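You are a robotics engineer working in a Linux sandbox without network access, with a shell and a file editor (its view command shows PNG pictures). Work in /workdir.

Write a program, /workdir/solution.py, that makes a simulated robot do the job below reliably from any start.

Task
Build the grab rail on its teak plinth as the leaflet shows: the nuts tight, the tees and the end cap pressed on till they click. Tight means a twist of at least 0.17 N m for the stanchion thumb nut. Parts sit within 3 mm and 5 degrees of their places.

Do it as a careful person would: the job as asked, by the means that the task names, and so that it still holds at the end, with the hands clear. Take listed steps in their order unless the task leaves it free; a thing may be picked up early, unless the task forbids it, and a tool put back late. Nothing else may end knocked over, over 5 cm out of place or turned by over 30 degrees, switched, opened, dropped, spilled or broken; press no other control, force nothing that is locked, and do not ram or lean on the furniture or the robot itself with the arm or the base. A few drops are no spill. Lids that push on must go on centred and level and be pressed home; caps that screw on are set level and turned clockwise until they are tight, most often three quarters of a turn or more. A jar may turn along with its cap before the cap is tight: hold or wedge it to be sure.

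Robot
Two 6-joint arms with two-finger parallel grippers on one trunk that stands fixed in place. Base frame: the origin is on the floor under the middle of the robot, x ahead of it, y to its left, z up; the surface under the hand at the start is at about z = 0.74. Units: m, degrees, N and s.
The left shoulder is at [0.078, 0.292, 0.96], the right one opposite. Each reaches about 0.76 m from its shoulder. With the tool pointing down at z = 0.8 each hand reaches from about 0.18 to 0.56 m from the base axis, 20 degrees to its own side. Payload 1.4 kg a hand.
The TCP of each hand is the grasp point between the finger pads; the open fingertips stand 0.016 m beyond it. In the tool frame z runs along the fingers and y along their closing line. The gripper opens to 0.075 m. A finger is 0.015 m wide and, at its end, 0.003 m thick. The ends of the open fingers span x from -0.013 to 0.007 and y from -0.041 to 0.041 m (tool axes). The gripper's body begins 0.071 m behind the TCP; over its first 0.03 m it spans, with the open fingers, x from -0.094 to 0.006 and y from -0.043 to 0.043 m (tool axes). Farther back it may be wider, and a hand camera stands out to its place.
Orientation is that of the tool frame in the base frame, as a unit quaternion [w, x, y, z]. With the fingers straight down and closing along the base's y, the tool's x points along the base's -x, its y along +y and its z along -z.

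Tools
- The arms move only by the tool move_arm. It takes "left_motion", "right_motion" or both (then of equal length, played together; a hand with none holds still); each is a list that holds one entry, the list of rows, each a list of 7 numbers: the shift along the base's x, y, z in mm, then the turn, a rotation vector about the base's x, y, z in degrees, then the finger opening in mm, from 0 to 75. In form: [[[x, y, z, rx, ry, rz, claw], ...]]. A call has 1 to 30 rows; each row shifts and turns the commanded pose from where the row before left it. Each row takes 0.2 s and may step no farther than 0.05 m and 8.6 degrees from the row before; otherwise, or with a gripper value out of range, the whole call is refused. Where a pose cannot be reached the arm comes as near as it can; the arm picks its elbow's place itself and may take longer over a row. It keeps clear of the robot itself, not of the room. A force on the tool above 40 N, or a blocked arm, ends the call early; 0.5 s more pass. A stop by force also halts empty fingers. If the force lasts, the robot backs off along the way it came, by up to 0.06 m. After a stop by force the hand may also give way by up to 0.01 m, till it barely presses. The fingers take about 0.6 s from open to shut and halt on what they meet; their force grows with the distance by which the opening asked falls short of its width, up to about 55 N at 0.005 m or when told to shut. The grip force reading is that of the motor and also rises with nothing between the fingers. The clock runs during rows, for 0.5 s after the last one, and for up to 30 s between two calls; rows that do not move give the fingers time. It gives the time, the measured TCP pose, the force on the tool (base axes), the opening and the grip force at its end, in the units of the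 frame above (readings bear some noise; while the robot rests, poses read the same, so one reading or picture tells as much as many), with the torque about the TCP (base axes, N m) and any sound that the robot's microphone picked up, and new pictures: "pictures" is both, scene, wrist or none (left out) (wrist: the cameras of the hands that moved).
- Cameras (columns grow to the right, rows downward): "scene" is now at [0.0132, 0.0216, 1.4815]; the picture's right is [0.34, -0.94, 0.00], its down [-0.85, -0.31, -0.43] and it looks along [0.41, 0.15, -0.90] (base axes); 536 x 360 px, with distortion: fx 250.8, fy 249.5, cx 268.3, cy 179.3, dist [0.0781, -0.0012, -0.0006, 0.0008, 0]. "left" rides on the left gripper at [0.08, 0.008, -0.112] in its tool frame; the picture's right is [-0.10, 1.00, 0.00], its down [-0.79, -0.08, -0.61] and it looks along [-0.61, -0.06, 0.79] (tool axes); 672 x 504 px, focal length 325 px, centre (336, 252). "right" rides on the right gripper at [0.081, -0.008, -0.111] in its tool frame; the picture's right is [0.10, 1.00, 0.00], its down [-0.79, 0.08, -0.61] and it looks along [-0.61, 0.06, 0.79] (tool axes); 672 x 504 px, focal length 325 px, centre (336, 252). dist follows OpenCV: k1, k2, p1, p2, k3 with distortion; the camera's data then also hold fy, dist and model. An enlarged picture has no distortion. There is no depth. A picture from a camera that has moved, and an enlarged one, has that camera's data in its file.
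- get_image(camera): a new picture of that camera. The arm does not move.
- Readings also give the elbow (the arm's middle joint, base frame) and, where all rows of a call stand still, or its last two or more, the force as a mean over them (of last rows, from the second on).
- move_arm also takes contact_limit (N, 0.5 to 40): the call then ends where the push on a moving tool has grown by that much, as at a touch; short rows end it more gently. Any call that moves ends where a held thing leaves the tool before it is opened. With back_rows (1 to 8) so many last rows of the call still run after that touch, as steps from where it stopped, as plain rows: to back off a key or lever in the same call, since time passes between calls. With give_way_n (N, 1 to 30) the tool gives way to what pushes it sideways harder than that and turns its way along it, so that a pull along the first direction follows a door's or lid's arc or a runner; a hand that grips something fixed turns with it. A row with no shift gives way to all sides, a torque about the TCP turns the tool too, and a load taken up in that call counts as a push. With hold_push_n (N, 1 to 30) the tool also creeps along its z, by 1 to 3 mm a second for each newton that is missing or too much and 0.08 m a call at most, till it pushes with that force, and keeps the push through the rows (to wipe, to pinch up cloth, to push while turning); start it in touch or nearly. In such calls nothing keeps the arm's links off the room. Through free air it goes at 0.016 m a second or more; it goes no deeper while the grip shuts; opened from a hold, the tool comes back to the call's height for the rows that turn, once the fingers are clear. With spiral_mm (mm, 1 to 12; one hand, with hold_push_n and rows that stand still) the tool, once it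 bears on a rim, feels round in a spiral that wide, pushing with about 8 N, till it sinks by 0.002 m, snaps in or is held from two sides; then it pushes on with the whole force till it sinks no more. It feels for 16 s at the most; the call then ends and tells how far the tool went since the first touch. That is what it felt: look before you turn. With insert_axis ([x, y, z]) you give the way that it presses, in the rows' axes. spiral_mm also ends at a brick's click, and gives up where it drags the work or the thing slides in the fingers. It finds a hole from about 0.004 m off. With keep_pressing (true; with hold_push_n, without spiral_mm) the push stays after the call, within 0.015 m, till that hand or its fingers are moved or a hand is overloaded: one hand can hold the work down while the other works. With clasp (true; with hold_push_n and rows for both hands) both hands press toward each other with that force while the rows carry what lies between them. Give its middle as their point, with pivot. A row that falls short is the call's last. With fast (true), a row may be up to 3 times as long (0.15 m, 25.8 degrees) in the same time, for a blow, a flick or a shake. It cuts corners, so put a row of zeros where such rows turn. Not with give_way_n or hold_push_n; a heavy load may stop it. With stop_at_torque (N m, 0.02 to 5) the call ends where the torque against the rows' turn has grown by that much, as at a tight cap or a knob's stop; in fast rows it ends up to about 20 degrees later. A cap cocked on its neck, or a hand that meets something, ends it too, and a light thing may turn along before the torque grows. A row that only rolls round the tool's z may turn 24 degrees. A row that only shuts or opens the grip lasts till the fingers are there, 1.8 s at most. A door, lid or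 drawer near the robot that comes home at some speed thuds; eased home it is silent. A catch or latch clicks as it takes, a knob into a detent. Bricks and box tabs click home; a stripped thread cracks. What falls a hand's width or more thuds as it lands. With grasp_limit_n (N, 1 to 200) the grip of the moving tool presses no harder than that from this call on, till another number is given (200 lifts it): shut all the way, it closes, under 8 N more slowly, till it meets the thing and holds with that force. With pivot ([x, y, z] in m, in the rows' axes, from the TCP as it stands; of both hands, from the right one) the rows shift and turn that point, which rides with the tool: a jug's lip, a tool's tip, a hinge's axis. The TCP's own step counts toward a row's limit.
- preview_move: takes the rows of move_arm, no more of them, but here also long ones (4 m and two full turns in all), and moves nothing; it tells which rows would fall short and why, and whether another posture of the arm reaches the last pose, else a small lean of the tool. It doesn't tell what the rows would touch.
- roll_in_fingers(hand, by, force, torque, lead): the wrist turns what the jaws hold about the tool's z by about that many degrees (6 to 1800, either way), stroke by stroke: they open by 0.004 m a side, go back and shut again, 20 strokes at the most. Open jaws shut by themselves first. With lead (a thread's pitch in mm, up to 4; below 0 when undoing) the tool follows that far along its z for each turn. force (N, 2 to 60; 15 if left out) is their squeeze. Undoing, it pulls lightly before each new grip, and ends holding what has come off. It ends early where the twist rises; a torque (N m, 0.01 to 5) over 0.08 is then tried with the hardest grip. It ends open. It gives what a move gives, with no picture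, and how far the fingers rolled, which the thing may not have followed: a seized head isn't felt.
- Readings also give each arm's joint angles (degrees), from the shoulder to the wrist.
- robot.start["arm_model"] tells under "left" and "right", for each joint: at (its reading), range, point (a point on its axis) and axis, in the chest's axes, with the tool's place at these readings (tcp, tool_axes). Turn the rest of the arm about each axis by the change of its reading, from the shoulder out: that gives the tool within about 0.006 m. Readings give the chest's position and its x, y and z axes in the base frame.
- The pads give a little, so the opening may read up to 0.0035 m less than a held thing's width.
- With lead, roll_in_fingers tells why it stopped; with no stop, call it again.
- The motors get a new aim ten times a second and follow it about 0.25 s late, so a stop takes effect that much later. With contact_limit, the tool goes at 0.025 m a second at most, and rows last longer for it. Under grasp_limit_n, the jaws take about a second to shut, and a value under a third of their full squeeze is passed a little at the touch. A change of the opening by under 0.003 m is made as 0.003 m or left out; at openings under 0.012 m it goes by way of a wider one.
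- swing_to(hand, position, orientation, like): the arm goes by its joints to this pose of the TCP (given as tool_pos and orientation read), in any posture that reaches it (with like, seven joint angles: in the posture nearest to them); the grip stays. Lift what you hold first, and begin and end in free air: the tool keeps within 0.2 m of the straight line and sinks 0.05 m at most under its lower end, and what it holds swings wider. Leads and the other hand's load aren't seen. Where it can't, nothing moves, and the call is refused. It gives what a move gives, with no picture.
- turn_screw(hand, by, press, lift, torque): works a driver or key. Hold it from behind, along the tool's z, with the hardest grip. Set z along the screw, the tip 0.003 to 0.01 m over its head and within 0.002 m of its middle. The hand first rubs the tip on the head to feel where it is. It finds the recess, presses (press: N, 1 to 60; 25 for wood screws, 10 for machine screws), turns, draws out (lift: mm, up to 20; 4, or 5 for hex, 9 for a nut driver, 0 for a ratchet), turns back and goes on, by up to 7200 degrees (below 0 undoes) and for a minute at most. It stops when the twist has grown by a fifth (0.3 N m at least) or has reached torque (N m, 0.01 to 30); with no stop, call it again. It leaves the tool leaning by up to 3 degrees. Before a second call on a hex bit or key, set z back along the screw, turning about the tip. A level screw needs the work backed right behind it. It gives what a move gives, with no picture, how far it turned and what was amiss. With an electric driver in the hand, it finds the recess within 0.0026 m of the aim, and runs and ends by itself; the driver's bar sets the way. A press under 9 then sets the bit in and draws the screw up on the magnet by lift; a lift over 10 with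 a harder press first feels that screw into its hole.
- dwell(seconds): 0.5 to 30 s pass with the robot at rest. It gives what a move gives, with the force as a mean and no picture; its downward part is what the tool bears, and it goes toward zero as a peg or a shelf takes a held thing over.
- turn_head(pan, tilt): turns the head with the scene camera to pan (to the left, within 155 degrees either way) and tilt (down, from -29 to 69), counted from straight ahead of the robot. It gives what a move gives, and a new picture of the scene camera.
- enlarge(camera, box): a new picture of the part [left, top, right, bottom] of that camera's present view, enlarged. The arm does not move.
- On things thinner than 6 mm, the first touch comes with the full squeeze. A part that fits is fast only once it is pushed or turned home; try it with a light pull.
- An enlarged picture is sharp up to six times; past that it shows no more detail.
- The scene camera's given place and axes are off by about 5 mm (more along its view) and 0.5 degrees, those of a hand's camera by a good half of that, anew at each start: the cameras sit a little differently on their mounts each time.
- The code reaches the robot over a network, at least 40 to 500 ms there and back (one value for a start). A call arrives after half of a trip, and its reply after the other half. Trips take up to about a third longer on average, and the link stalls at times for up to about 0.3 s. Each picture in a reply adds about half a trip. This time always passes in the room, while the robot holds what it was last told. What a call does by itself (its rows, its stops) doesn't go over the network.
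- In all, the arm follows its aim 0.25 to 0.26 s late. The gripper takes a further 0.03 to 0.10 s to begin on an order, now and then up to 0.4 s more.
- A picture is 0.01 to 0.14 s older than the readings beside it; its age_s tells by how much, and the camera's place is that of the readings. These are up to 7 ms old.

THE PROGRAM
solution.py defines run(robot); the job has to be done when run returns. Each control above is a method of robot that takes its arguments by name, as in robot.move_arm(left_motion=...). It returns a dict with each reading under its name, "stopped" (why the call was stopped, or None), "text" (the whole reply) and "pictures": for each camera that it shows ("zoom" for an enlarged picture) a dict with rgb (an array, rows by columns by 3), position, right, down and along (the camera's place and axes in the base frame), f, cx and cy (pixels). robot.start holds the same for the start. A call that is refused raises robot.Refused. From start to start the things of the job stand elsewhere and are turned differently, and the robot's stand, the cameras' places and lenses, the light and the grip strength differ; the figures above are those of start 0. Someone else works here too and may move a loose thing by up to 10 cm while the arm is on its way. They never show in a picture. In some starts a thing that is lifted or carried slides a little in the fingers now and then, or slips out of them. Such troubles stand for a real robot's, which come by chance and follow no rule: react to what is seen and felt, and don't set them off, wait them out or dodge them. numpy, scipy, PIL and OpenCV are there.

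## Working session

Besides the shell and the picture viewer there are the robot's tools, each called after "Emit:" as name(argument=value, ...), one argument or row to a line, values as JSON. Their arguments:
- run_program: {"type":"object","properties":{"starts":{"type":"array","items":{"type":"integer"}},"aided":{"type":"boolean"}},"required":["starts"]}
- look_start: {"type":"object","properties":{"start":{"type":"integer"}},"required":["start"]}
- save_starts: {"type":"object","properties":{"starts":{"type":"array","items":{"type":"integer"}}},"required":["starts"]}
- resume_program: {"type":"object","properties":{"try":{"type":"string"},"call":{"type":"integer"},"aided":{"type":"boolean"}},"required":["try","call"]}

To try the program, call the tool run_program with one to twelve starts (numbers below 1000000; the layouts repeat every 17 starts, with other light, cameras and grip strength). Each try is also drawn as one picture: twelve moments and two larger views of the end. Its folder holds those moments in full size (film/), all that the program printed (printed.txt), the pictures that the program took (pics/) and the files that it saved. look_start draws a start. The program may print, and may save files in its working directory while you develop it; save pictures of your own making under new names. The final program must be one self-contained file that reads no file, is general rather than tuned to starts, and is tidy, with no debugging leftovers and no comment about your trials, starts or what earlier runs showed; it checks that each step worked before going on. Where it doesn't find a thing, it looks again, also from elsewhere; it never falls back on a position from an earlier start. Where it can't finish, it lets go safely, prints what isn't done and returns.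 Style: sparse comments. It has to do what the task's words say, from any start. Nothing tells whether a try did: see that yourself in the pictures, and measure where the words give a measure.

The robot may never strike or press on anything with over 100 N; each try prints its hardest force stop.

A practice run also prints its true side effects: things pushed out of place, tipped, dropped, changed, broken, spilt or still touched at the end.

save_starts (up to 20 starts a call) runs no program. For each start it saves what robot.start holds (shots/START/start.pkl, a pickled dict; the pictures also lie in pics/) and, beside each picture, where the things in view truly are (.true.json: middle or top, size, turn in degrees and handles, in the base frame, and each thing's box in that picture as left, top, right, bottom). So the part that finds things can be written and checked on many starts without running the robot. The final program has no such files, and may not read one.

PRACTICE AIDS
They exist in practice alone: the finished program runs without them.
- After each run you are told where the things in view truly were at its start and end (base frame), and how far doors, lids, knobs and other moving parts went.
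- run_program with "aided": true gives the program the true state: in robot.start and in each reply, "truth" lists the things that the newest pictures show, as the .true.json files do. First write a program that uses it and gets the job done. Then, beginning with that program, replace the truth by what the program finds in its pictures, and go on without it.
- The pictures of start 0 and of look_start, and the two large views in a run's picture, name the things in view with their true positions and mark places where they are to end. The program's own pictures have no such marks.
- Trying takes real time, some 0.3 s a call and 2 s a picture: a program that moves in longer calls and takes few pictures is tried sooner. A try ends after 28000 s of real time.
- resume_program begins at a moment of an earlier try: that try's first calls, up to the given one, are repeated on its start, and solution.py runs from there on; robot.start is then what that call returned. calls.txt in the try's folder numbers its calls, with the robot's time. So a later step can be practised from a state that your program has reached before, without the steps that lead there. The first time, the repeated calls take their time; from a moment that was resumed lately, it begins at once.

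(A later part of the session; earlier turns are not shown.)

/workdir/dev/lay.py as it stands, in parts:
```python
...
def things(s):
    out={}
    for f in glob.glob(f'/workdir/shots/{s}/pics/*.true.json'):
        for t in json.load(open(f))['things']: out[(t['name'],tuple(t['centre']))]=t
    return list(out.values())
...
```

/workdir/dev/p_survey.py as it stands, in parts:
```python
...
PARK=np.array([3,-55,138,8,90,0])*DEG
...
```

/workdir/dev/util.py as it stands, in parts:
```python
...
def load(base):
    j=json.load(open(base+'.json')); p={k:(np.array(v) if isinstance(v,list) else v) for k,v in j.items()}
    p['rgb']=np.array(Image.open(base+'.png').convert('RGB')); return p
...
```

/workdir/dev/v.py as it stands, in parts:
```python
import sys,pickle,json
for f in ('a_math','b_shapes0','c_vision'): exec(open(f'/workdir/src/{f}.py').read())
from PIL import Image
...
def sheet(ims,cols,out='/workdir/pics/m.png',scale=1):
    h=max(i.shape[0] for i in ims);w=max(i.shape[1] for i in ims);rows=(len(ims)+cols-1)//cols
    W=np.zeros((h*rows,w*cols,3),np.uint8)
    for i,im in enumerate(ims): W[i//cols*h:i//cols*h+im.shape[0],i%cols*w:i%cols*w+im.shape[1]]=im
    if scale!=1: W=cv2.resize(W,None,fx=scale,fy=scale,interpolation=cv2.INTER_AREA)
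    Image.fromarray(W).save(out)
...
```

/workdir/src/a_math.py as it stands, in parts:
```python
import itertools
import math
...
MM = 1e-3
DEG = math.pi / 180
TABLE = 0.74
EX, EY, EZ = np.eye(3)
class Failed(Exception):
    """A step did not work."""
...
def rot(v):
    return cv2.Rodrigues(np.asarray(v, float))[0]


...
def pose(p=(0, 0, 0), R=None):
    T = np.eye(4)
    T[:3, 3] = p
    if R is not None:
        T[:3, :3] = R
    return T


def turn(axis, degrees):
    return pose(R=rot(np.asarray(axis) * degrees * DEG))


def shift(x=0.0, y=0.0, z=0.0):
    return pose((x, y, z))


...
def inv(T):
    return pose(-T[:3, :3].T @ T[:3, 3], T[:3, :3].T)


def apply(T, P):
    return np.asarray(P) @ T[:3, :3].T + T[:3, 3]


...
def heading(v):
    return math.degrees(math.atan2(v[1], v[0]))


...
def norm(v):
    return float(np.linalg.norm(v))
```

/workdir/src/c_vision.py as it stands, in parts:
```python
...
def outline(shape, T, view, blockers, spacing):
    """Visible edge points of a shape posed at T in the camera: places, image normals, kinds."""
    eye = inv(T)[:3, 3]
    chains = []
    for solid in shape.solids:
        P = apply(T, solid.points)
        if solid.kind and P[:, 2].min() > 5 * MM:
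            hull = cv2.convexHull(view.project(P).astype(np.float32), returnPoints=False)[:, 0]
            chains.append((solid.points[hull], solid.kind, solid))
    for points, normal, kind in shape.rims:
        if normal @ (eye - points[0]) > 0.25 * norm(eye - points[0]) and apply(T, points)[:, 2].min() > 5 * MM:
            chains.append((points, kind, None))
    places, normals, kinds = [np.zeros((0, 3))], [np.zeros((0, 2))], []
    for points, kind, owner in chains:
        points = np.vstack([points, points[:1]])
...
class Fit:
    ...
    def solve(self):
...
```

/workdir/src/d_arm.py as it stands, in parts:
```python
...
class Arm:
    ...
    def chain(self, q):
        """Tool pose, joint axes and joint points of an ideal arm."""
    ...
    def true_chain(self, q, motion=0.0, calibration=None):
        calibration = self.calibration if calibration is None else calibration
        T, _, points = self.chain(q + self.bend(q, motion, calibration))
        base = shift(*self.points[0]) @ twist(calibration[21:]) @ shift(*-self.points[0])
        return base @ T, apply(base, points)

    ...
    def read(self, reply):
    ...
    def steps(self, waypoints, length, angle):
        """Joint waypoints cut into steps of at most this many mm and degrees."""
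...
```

View /workdir/pics/m.png

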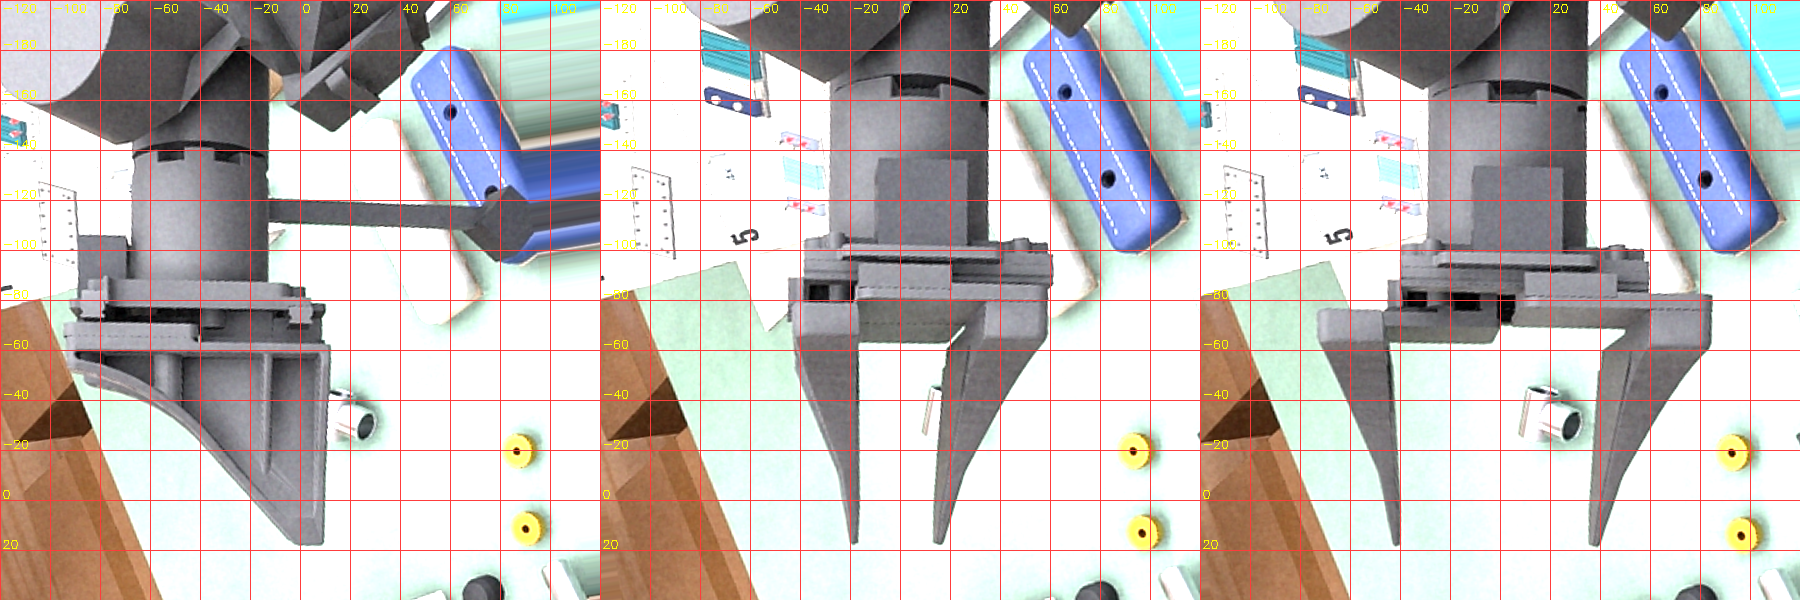

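```bash
cd /workdir
cat > dev/rest.py <<'E'
exec(open('/workdir/dev/v.py').read())
st,log=pickle.load(open('/workdir/runs/009_start1/log.pkl','rb'))
print([t for t,r in log])
ims=[list(r['pictures'].values())[0]['rgb'] for t,r in log if any(k in t for k in('tube','head','sleeve','tip'))]
sheet(ims[:6],3,scale=.8)
E
python3 dev/rest.py; grep -h -A0 -o '"name": "grab rail leaflet[^}]*' shots/*/pics/*true.json | cut -c1-150 | sort -u | head -20
```

```text
['left:stanchion', 'left:z:stanchion', 'left:stanchion', 'left:z:stanchion', 'left:pad', 'left:z:pad', 'left:nut', 'left:z:nut', 'left:tee', 'left:z:tee', 'left:tee', 'left:z:tee', 'left:head', 'left:z:head', 'left:sleeve', 'left:z:sleeve', 'left:stud', 'left:z:stud', 'left:stud', 'left:z:stud', 'left:plinth', 'left:z:plinth', 'right:tee', 'right:z:tee', 'right:tee', 'right:z:tee', 'right:tee', 'right:z:tee', 'right:cap', 'right:z:cap', 'right:tip', 'right:z:tip', 'left:prof', 'scene:prof', 'scene:z:prof', 'scene:prof', 'scene:z:prof', 'scene:z:prof', 'scene:prof', 'scene:z:prof', 'scene:z:prof', 'right:fing']
"name": "grab rail leaflet", "centre": [0.616, 0.179, 0.873], "size": [0.42, 0.193, 0.265], "yaw": -99.0, "tilt": 0, "foot_top_z": [0.74, 1.005], "box
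"name": "grab rail leaflet", "centre": [0.631, 0.081, 0.873], "size": [0.42, 0.193, 0.265], "yaw": -92.0, "tilt": 0, "foot_top_z": [0.74, 1.005], "box
"name": "grab rail leaflet", "centre": [0.636, 0.154, 0.873], "size": [0.42, 0.193, 0.265], "yaw": -88.0, "tilt": 0, "foot_top_z": [0.74, 1.005], "box
"name": "grab rail leaflet", "centre": [0.656, 0.075, 0.873], "size": [0.42, 0.193, 0.265], "yaw": -92.0, "tilt": 0, "foot_top_z": [0.74, 1.005], "box
"name": "grab rail leaflet", "centre": [0.657, 0.017, 0.873], "size": [0.42, 0.193, 0.265], "yaw": -94.0, "tilt": 0, "foot_top_z": [0.74, 1.005], "box
--
```

View /workdir/pics/m.png

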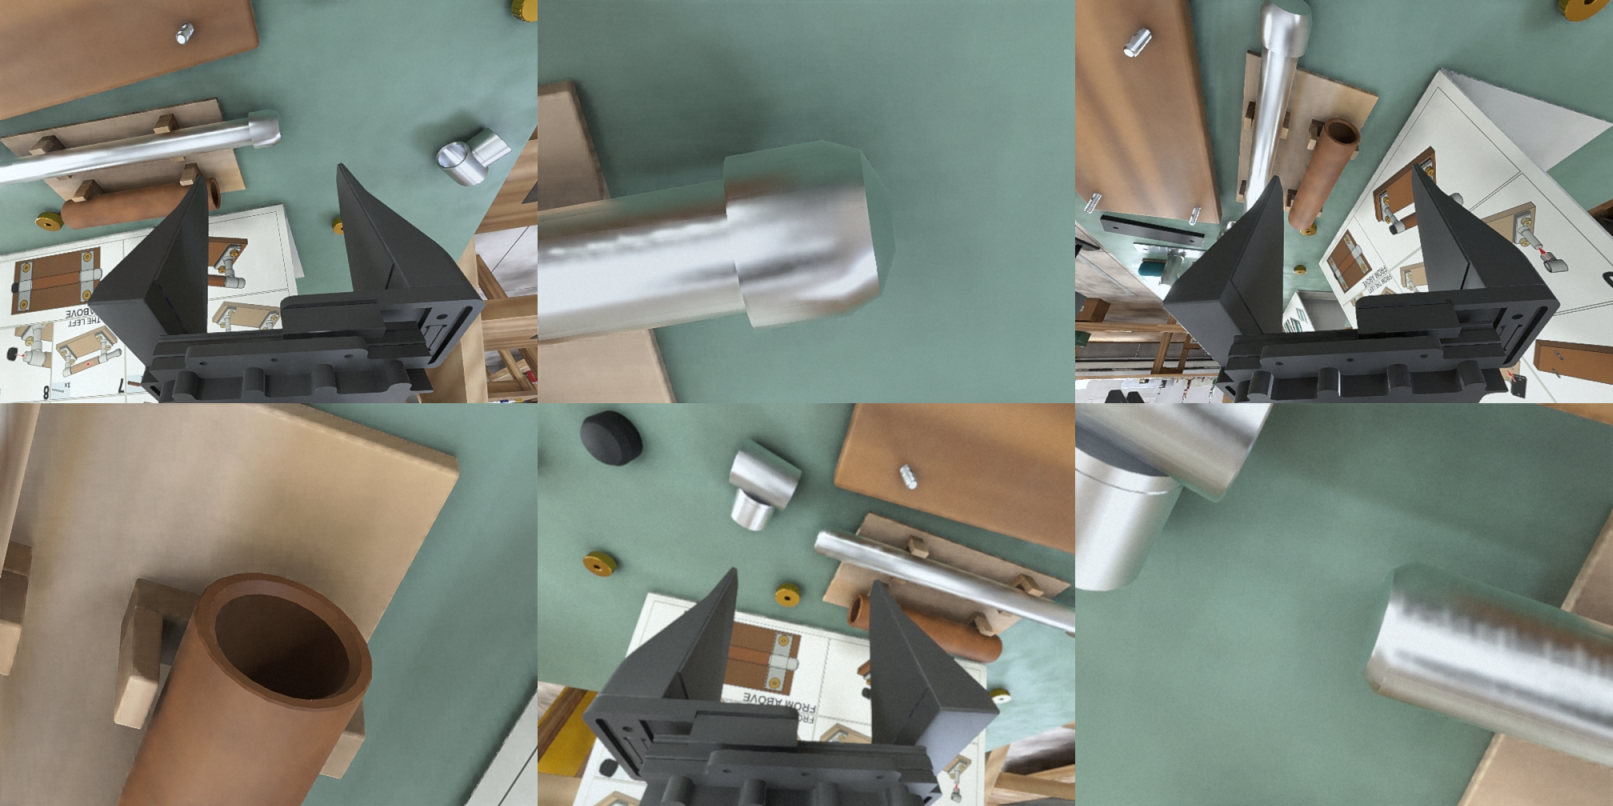

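```bash
cd /workdir && git init -q 2>/dev/null; mv src/b_shapes0.py src/b_shapes.py && sed -i 's/b_shapes0/b_shapes/' dev/*.py && cat > src/b_shapes.py <<'E'


# ---------------------------------------------------------------- shapes (sizes in mm)

class Solid:
    """A convex body; look names the look of its outline, or is None if it only hides things."""

    def __init__(self, points, look=None):
        hull = ConvexHull(points)
        self.points, self.look = hull.points[hull.vertices], look
        self.planes = np.unique(hull.equations.round(5), axis=0)
        self.faces = hull.points[hull.simplices]

    def hides(self, eye, P, margin):
        a = self.planes[:, :3] @ eye + self.planes[:, 3] - margin
        b = (P - eye) @ self.planes[:, :3].T
        t = -a / np.where(np.abs(b) < 1e-12, 1e-12, b)
        return np.maximum(np.where(b < 0, t, 0).max(1), 0) < np.minimum(np.where(b >= 0, t, 1).min(1), 1)

    def distance(self, P):
        return (P @ self.planes[:, :3].T + self.planes[:, 3]).max(-1)

    def skin(self, spacing):
        points = [self.points]
        for face in self.faces:
            n = math.ceil(np.linalg.norm(face - np.roll(face, 1, 0), axis=1).max() / (0.6 * spacing))
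            points.append(np.array([(i, j, n - i - j) for i in range(n + 1) for j in range(n + 1 - i)]) @ face / n)
        points = np.vstack(points)
        return points[np.unique(np.round(points / spacing), axis=0, return_index=True)[1]]


class Shape:
    """Convex solids, and rims: circles that show as edges from the side their normal points to."""

    def __init__(self, solids, rims=(), spacing=6 * MM):
        self.solids, self.rims, self.spacing = list(solids), list(rims), spacing
        self.points = np.vstack([solid.points for solid in self.solids])
        self.low, self.high = self.points.min(0), self.points.max(0)
        self.middle, self.radius = (self.low + self.high) / 2, norm(self.high - self.low) / 2

    @functools.cached_property
    def skin(self):
        return np.vstack([solid.skin(self.spacing) for solid in self.solids])


def circle(radius, z, x=0.0, y=0.0, n=32):
    a = np.arange(n) * 2 * math.pi / n
    return np.c_[x + radius * np.cos(a), y + radius * np.sin(a), np.full(n, z)] * MM


def lathe(profile, x=0.0, y=0.0, n=32):
    return np.vstack([circle(radius, z, x, y, n) for radius, z in profile])


def along_y(points):
    return points[:, [1, 2, 0]]


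def box(x, y, z):
    return np.array(list(itertools.product(x, y, z))) * MM


def rounded_box(x, y, z, radius):
    ball = np.array([v for v in itertools.product((-2, -1, 0, 1, 2), repeat=3) if max(map(abs, v)) == 2], float)
    ball *= radius * MM / np.linalg.norm(ball, axis=1)[:, None]
    inner = box(*[(a + radius, b - radius) for a, b in (x, y, z)])
    return (inner[:, None] + ball).reshape(-1, 3)


def finger(side):
    """Slices of a finger: tool z, back edge, thickness."""
    slices = [(16.5, -5, 3), (0, -22, 7), (-22, -43, 13), (-38, -62, 19), (-52, -95, 24), (-68, -95, 24)]
    return Shape([Solid(np.vstack([box((back, 7), (0, side * thick), (z,)) for z, back, thick in pair]))
                  for pair in (slices[:3], slices[2:4], slices[3:])], spacing=5 * MM)


SIDES = (1, -1)
FINGERS = [finger(side) for side in SIDES]
FINGERTIPS = box((-5, 7), (0,), (16.5,))
PALM = Shape([Solid(box((-95, 7), (-43, 43), (-90, -60))), Solid(box((-90, -68), (-16, 16), (-107, -88))),
              Solid(lathe([(30, -150), (30, -88)], -43, 0, 12))], spacing=12 * MM)
LENS = Shape([Solid(box((-12, 12), (-12, 12), (-16, 10))), Solid(box((-4, 4), (-4, 4), (-8, 0)) + np.repeat(
    [[0, 0, 0], [0.009, 0.075, 0.055]], 4, axis=0))], spacing=8 * MM)
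BALL = Shape([Solid(rounded_box((-55, 55), (-55, 55), (-55, 55), 55))])

PLINTH_TOP, STUD_TOP, PAD_TOP, PLATE_TOP, POST_TOP, RAIL_HEIGHT = 23, 46, 31, 34.5, 97, 114.5
PLINTH = Shape([Solid(rounded_box((-72, 72), (-140, 140), (5, PLINTH_TOP), 3.4), 'warm')]
               + [Solid(lathe([(3.1, PLINTH_TOP), (3.1, 44.6), (1.8, STUD_TOP)], 50 * a, 100 * b, 12), 'stud')
                  for a in SIDES for b in SIDES])
PAD = Shape([Solid(box((-66, 66), (-21, 21), (0, 8)), 'dark')], [(circle(3.75, 8, 50 * a), EZ, 'any') for a in SIDES])
STANCHION = Shape([Solid(box((-64, 64), (-19, 19), (0, 3.5)), 'any'), Solid(lathe([(11, 8.5), (11, 64), (9, 66)]), 'any'),
                   Solid(lathe([(16, 3.5), (12, 8.5)]))],
                  [(circle(3.75, 3.5, 50 * a), EZ, 'any') for a in SIDES] + [(circle(9, 66), EZ, 'any'), (circle(16, 3.5), EZ, 'any')])
NUT = Shape([Solid(lathe([(12.3, 3), (12.3, 13.5), (11.8, 14)]), 'gold'), Solid(lathe([(7, 0), (7, 3)]))],
            [(circle(3.4, 14), EZ, 'any')])
TEE = Shape([Solid(along_y(lathe([(15, -20), (15, 20)])), 'any'), Solid(lathe([(14.8, -35), (14.8, -14)]), 'any')],
            [(along_y(circle(12, 18.5 * a)), a * EY, 'any') for a in SIDES] + [(along_y(circle(15, 20 * a)), a * EY, 'any') for a in SIDES]
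            + [(circle(11.5, -33.5), -EZ, 'any'), (circle(14.8, -35), -EZ, 'any')])
CAP = Shape([Solid(lathe([(14.5, 0), (14.5, 15.4), (12.1, 21.3), (5, 25.5)]), 'dark')])
GRIP = Shape([Solid(along_y(lathe([(16, -76), (16, 76)])), 'any')], [(along_y(circle(12.5, 74.5 * a)), a * EY, 'any') for a in SIDES])
TUBE = Shape([Solid(along_y(lathe([(9, -262), (11, -260), (11, 0)])), 'any'),
              Solid(along_y(lathe([(14.5, 0), (14.5, 14), (12, 20), (5, 23)])), 'any')])
REST = Shape([Solid(box((-52, 52), (-100, 100), (0, 6)), 'any')]
             + [Solid(box((x - half, x + half), (55 * a - 6, 55 * a + 6), (6, top)))
                for a in SIDES for x, half, top in ((-29, 20, 26), (29, 25, 31))])
LEAFLET = Shape([Solid(np.vstack([box((-96, 96), (-210, 210), (0,)), box((0,), (-210, 210), (265,))]), 'any')])

ROBOT_PLATE = Shape([Solid(box((-70, 160), (-400, 400), (870, 893))), Solid(box((-100, 20), (-45, 45), (893, 1550)))])
# The stair's handrail and its post, from the table's near left corner.
STAIR = Shape([Solid(box((-25, 35), (25, 85), (-740, 340))),
               Solid(np.vstack([box((x,), (25, 85), (285 + 0.77 * x, 375 + 0.77 * x)) for x in (-25, 800)]))])
E
sed -i 's/^import itertools/import functools\nimport itertools/' src/a_math.py
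python3 - <<'E'
s=open('/workdir/src/c_vision.py').read()
s=s.replace('solid.kind','solid.look').replace('kinds','looks').replace('kind','look').replace("an edge of this look","an edge with this look")
open('/workdir/src/c_vision.py','w').write(s)
E
cat > src/e_world.py <<'E'


# ---------------------------------------------------------------- the things and the room

class Kind:
    """A sort of thing: the ways it can lie, and where fingers may pinch it.

    rests: (pose on a level top, period of its turn there). pinches: (point, axis, width, place between the fingers);
    the fingers close along that axis or, on a round thing, across it."""

    def __init__(self, name, shape, rests, pinches=(), round_=False, squeeze=200):
        self.name, self.shape, self.rests, self.pinches, self.round, self.squeeze = name, shape, rests, pinches, round_, squeeze


def lying(height, axis, degrees):
    return shift(z=height * MM) @ turn(axis, degrees)


FLAT = np.eye(4)
KINDS = {kind.name: kind for kind in [
    Kind('plinth', PLINTH, [(FLAT, 180)]),
    Kind('rest', REST, [(FLAT, 180)]),
    Kind('leaflet', LEAFLET, [(FLAT, 180)]),
    Kind('pad', PAD, [(FLAT, 180)], [((x, 0, 4), EY, 42, (0, 13)) for x in (0, -14, 14, -28, 28)]),
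    Kind('stanchion', STANCHION, [(FLAT, 180)], [((0, 0, 48), EZ, 22, (-2, 2))], True),
    Kind('nut', NUT, [(FLAT, 0)], [((0, 0, 8.5), EZ, 24.6, (-1, 10.5))], True),
    Kind('tee', TEE, [(lying(15, EY, 90), 360), (lying(35, EY, 0), 180)], [((0, 0, 0), EY, 40, (-3, 3))]),
    Kind('cap', CAP, [(FLAT, 0)], [((0, 0, 9), EZ, 29, (-1, 10))], True, 40),
    Kind('grip', GRIP, [(lying(16, EY, 0), 180)], [((0, y, 0), EY, 32, (-2, 5)) for y in (-25, -12, 0, 12, 25)], True, 20),
    Kind('tube', TUBE, [(lying(12.5, EX, 0.7), 360)], [((0, y, 0), EY, 22, (-2, 7)) for y in (-120, -105, -90, -75, -60, -45)], True),
]}


class Thing:
    """A thing on the table, in a hand (grip: its pose in the tool frame) or on the plinth (seat: its pose there)."""

    def __init__(self, name, T):
        self.name, self.kind, self.shape = name, KINDS[name], KINDS[name].shape
        self.pose, self.grip, self.seat = T, None, None

    @property
    def middle(self):
        return apply(self.pose, self.shape.middle)


class Grasp:
    """A tool pose in a thing's frame."""

    def __init__(self, tool, width, cost):
        self.tool, self.width, self.cost = tool, width, cost
        self.opening = min(75, width + 15)


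def pointing(closing, pitch=0.0):
    """Tool orientation with the fingers closing along a level line; pitch leans the hand toward its camera's side."""
    return turn(EZ, heading(closing) - 90) @ turn(EY, 180 - pitch)


def grasps(kind, T, pitches=range(-40, 56, 5)):
    """The ways to pinch a thing that lies at T with the fingers closing level."""
    floor = apply(T, kind.shape.points)[:, 2].min()
    found = []
    for rank, (point, axis, width, (x, z)) in enumerate(kind.pinches):
        axis = T[:3, :3] @ axis
        if kind.round and abs(axis[2]) > 0.95:
            lines = [rot(EZ * a * DEG) @ EY for a in range(0, 360, 10)]
        elif abs(axis[2]) < 0.3:
            lines = [side * (np.cross(axis, EZ) if kind.round else axis) for side in SIDES]
        else:
            continue
        for line, pitch in itertools.product(lines, pitches):
            tool = shift(*apply(T, np.multiply(point, MM))) @ pointing(line, pitch) @ shift(-x * MM, 0, -z * MM)
            tool[2, 3] += max(0, floor + 1.8 * MM - apply(tool, FINGERTIPS)[:, 2].min())
            found.append(Grasp(inv(T) @ tool, width, (pitch / 25) ** 2 + 0.15 * rank))
    return found


def hand_parts(arm, claw):
    """The shapes of a hand and their poses in its tool frame."""
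    return ([(shape, shift(y=side * claw / 2 * MM)) for shape, side in zip(FINGERS, SIDES)]
            + [(PALM, FLAT), (LENS, arm.mount)])


def link_points(points):
    elbow, knuckle = points[..., 2:3, :], points[..., 3:4, :]
    return np.concatenate([elbow + (knuckle - elbow) * np.linspace(0, 1, 5)[:, None],
                           (points[..., 1:2, :] + elbow) / 2, points[..., 4:6, :]], -2)


class World:
    def __init__(self, arms):
        self.arms, self.things, self.clutter = arms, [], []
        self.corner = np.array([0.22, 0.34])

    def all(self, name):
        return [thing for thing in self.things if thing.name == name]

    @property
    def plinth(self):
        return self.all('plinth')[0]

    def mounted(self):
        return [thing for thing in self.things if thing.seat is not None]

    def settle(self):
        """Moves what is mounted with the plinth, and what is held with its hand."""
        for thing in self.mounted():
            thing.pose = self.plinth.pose @ thing.seat
        for arm in self.arms:
            if arm.load:
                arm.load.pose = arm.tool() @ arm.load.grip

    def obstacles(self, arm, skip=(), alone=False):
        """Shapes, poses and the room to leave round them."""
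        self.settle()
        found = [(ROBOT_PLATE, FLAT, 4 * MM), (STAIR, shift(*self.corner, TABLE), 12 * MM)]
        found += [(thing.shape, thing.pose, 10 * MM if thing.name == 'leaflet' else 0.0)
                  for thing in self.things if thing is not arm.load and thing not in skip]
        found += [(shape, FLAT, 3 * MM) for shape in self.clutter]
        for other in self.arms:
            if other is not arm and not alone:
                found += self.arm_shapes(other, other.q, other.claw)
        return found

    def arm_shapes(self, arm, q, claw):
        tool, points = arm.true_chain(q)
        return ([(shape, tool @ T, 6 * MM) for shape, T in hand_parts(arm, claw)]
                + [(BALL, pose(point), 0.0) for point in link_points(points)])

    def clearance(self, arm, q, claw, obstacles, load=None, most=30 * MM):
        """For rows of joint angles, the least distance from the arm and its load (shape, grip) to anything."""
        tool, points = arm.true_chain(np.atleast_2d(q))
        parts = hand_parts(arm, claw) + ([load] if load else [])
        skin = np.vstack([apply(T, shape.skin) for shape, T in parts])
        links = link_points(points)
        P = np.concatenate([skin @ tool[:, :3, :3].transpose(0, 2, 1) + tool[:, None, :3, 3], links], 1)
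        radius = np.concatenate([np.full(len(shape.skin), 3 * MM if shape in (PALM, LENS) else 0) for shape, _ in parts]
                                + [np.full(links.shape[1], 48 * MM)])
        least = np.minimum(P[..., 2] - TABLE - radius, most)
        low, high = P.min(1), P.max(1)
        for shape, T, room in obstacles:
            corners = apply(T, box(*zip(shape.low / MM, shape.high / MM)))
            a, b = corners.min(0) - room - most, corners.max(0) + room + most
            rows = np.flatnonzero(np.all((high > a - 48 * MM) & (low < b + 48 * MM), 1))
            row, column = np.nonzero(np.all((P[rows] + radius[:, None] > a) & (P[rows] - radius[:, None] < b), -1))
            if len(row):
                row = rows[row]
                near = apply(inv(T), P[row, column])
                distance = np.min([solid.distance(near) for solid in shape.solids], 0) - room - radius[column]
                least[row, column] = np.minimum(least[row, column], distance)
        return least.min(1)

    def route(self, arm, goal, margin=14 * MM):
        """Joint waypoints to the goal that keep clear of everything, as low as that allows."""
        start, obstacles = arm.middle(), self.obstacles(arm)
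        load = (arm.load.shape, arm.load.grip) if arm.load else None
        claw = arm.width if arm.load else max(arm.claw, arm.width)
        ends = self.clearance(arm, [start, goal], claw, obstacles, load) - 1.5 * MM

        def raised(q, height):
            q = arm.solve(shift(z=height) @ arm.true_chain(q)[0])
            return np.clip(q, arm.limits[0] + 4 * DEG, arm.limits[1] - 4 * DEG)

        def detours():
            yield []
            for height in np.array([25, 50, 75, 105, 140, 190]) * MM:
                level = max(arm.true_chain(q)[0][2, 3] for q in (start, goal))
                rise = [level + height - arm.true_chain(q)[0][2, 3] - 25 * MM for q in (start, goal)]
                yield [raised(q, h) for q, h in zip((start, goal), rise) if h > 5 * MM]
            random = np.random.default_rng(0)
            for trial in range(400):
                up = [raised(q, random.uniform(0, 0.1)) for q in (start, goal)]
                via = (up[0] + up[1]) / 2 + (np.array([0, -12, -5, 0, 0, 0]) + random.normal(size=6) * (10 + trial / 10)) * DEG
                yield [q for q in (up[0], via, up[1]) if arm.room(q) > 2]

        for detour in detours():
            waypoints = [start, *detour, goal]
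            if np.isnan(waypoints).any():
                continue
            path = np.vstack([start, arm.steps(waypoints, 14, 4)])
            run = np.r_[0, np.cumsum(np.linalg.norm(np.diff(arm.chain(path)[0][:, :3, 3], axis=0), axis=1))]
            need = np.minimum(margin, np.minimum(ends[0] + 0.2 * run, ends[1] + 0.2 * (run[-1] - run)))
            if all((self.clearance(arm, path[k::4], claw, obstacles, load) >= need[k::4]).all() for k in (2, 0, 1, 3) if len(path) > k):
                return waypoints[1:]
        raise Failed(f'no clear way for the {arm.name} arm')
E
cat > dev/v.py.new <<'E'
import sys,pickle,json,glob,time
for _f in sorted(glob.glob('/workdir/src/*.py')): exec(compile(open(_f).read(),_f,'exec'))
E
tail -n +3 dev/v.py >> dev/v.py.new && mv dev/v.py.new dev/v.py && python3 -c "
exec(open('/workdir/dev/v.py').read())
t=time.time()
print([len(s.skin) for s in FINGERS+[PALM,LENS,PAD,STANCHION,NUT,TEE,TUBE,GRIP]],time.time()-t, [len(s.planes) for s in PLINTH.solids+TEE.solids+BALL.solids])"
```

```text
[845, 845, 431, 128, 414, 545, 74, 228, 816, 674] 0.32463669776916504 [246, 26, 26, 26, 26, 34, 34, 192]
```

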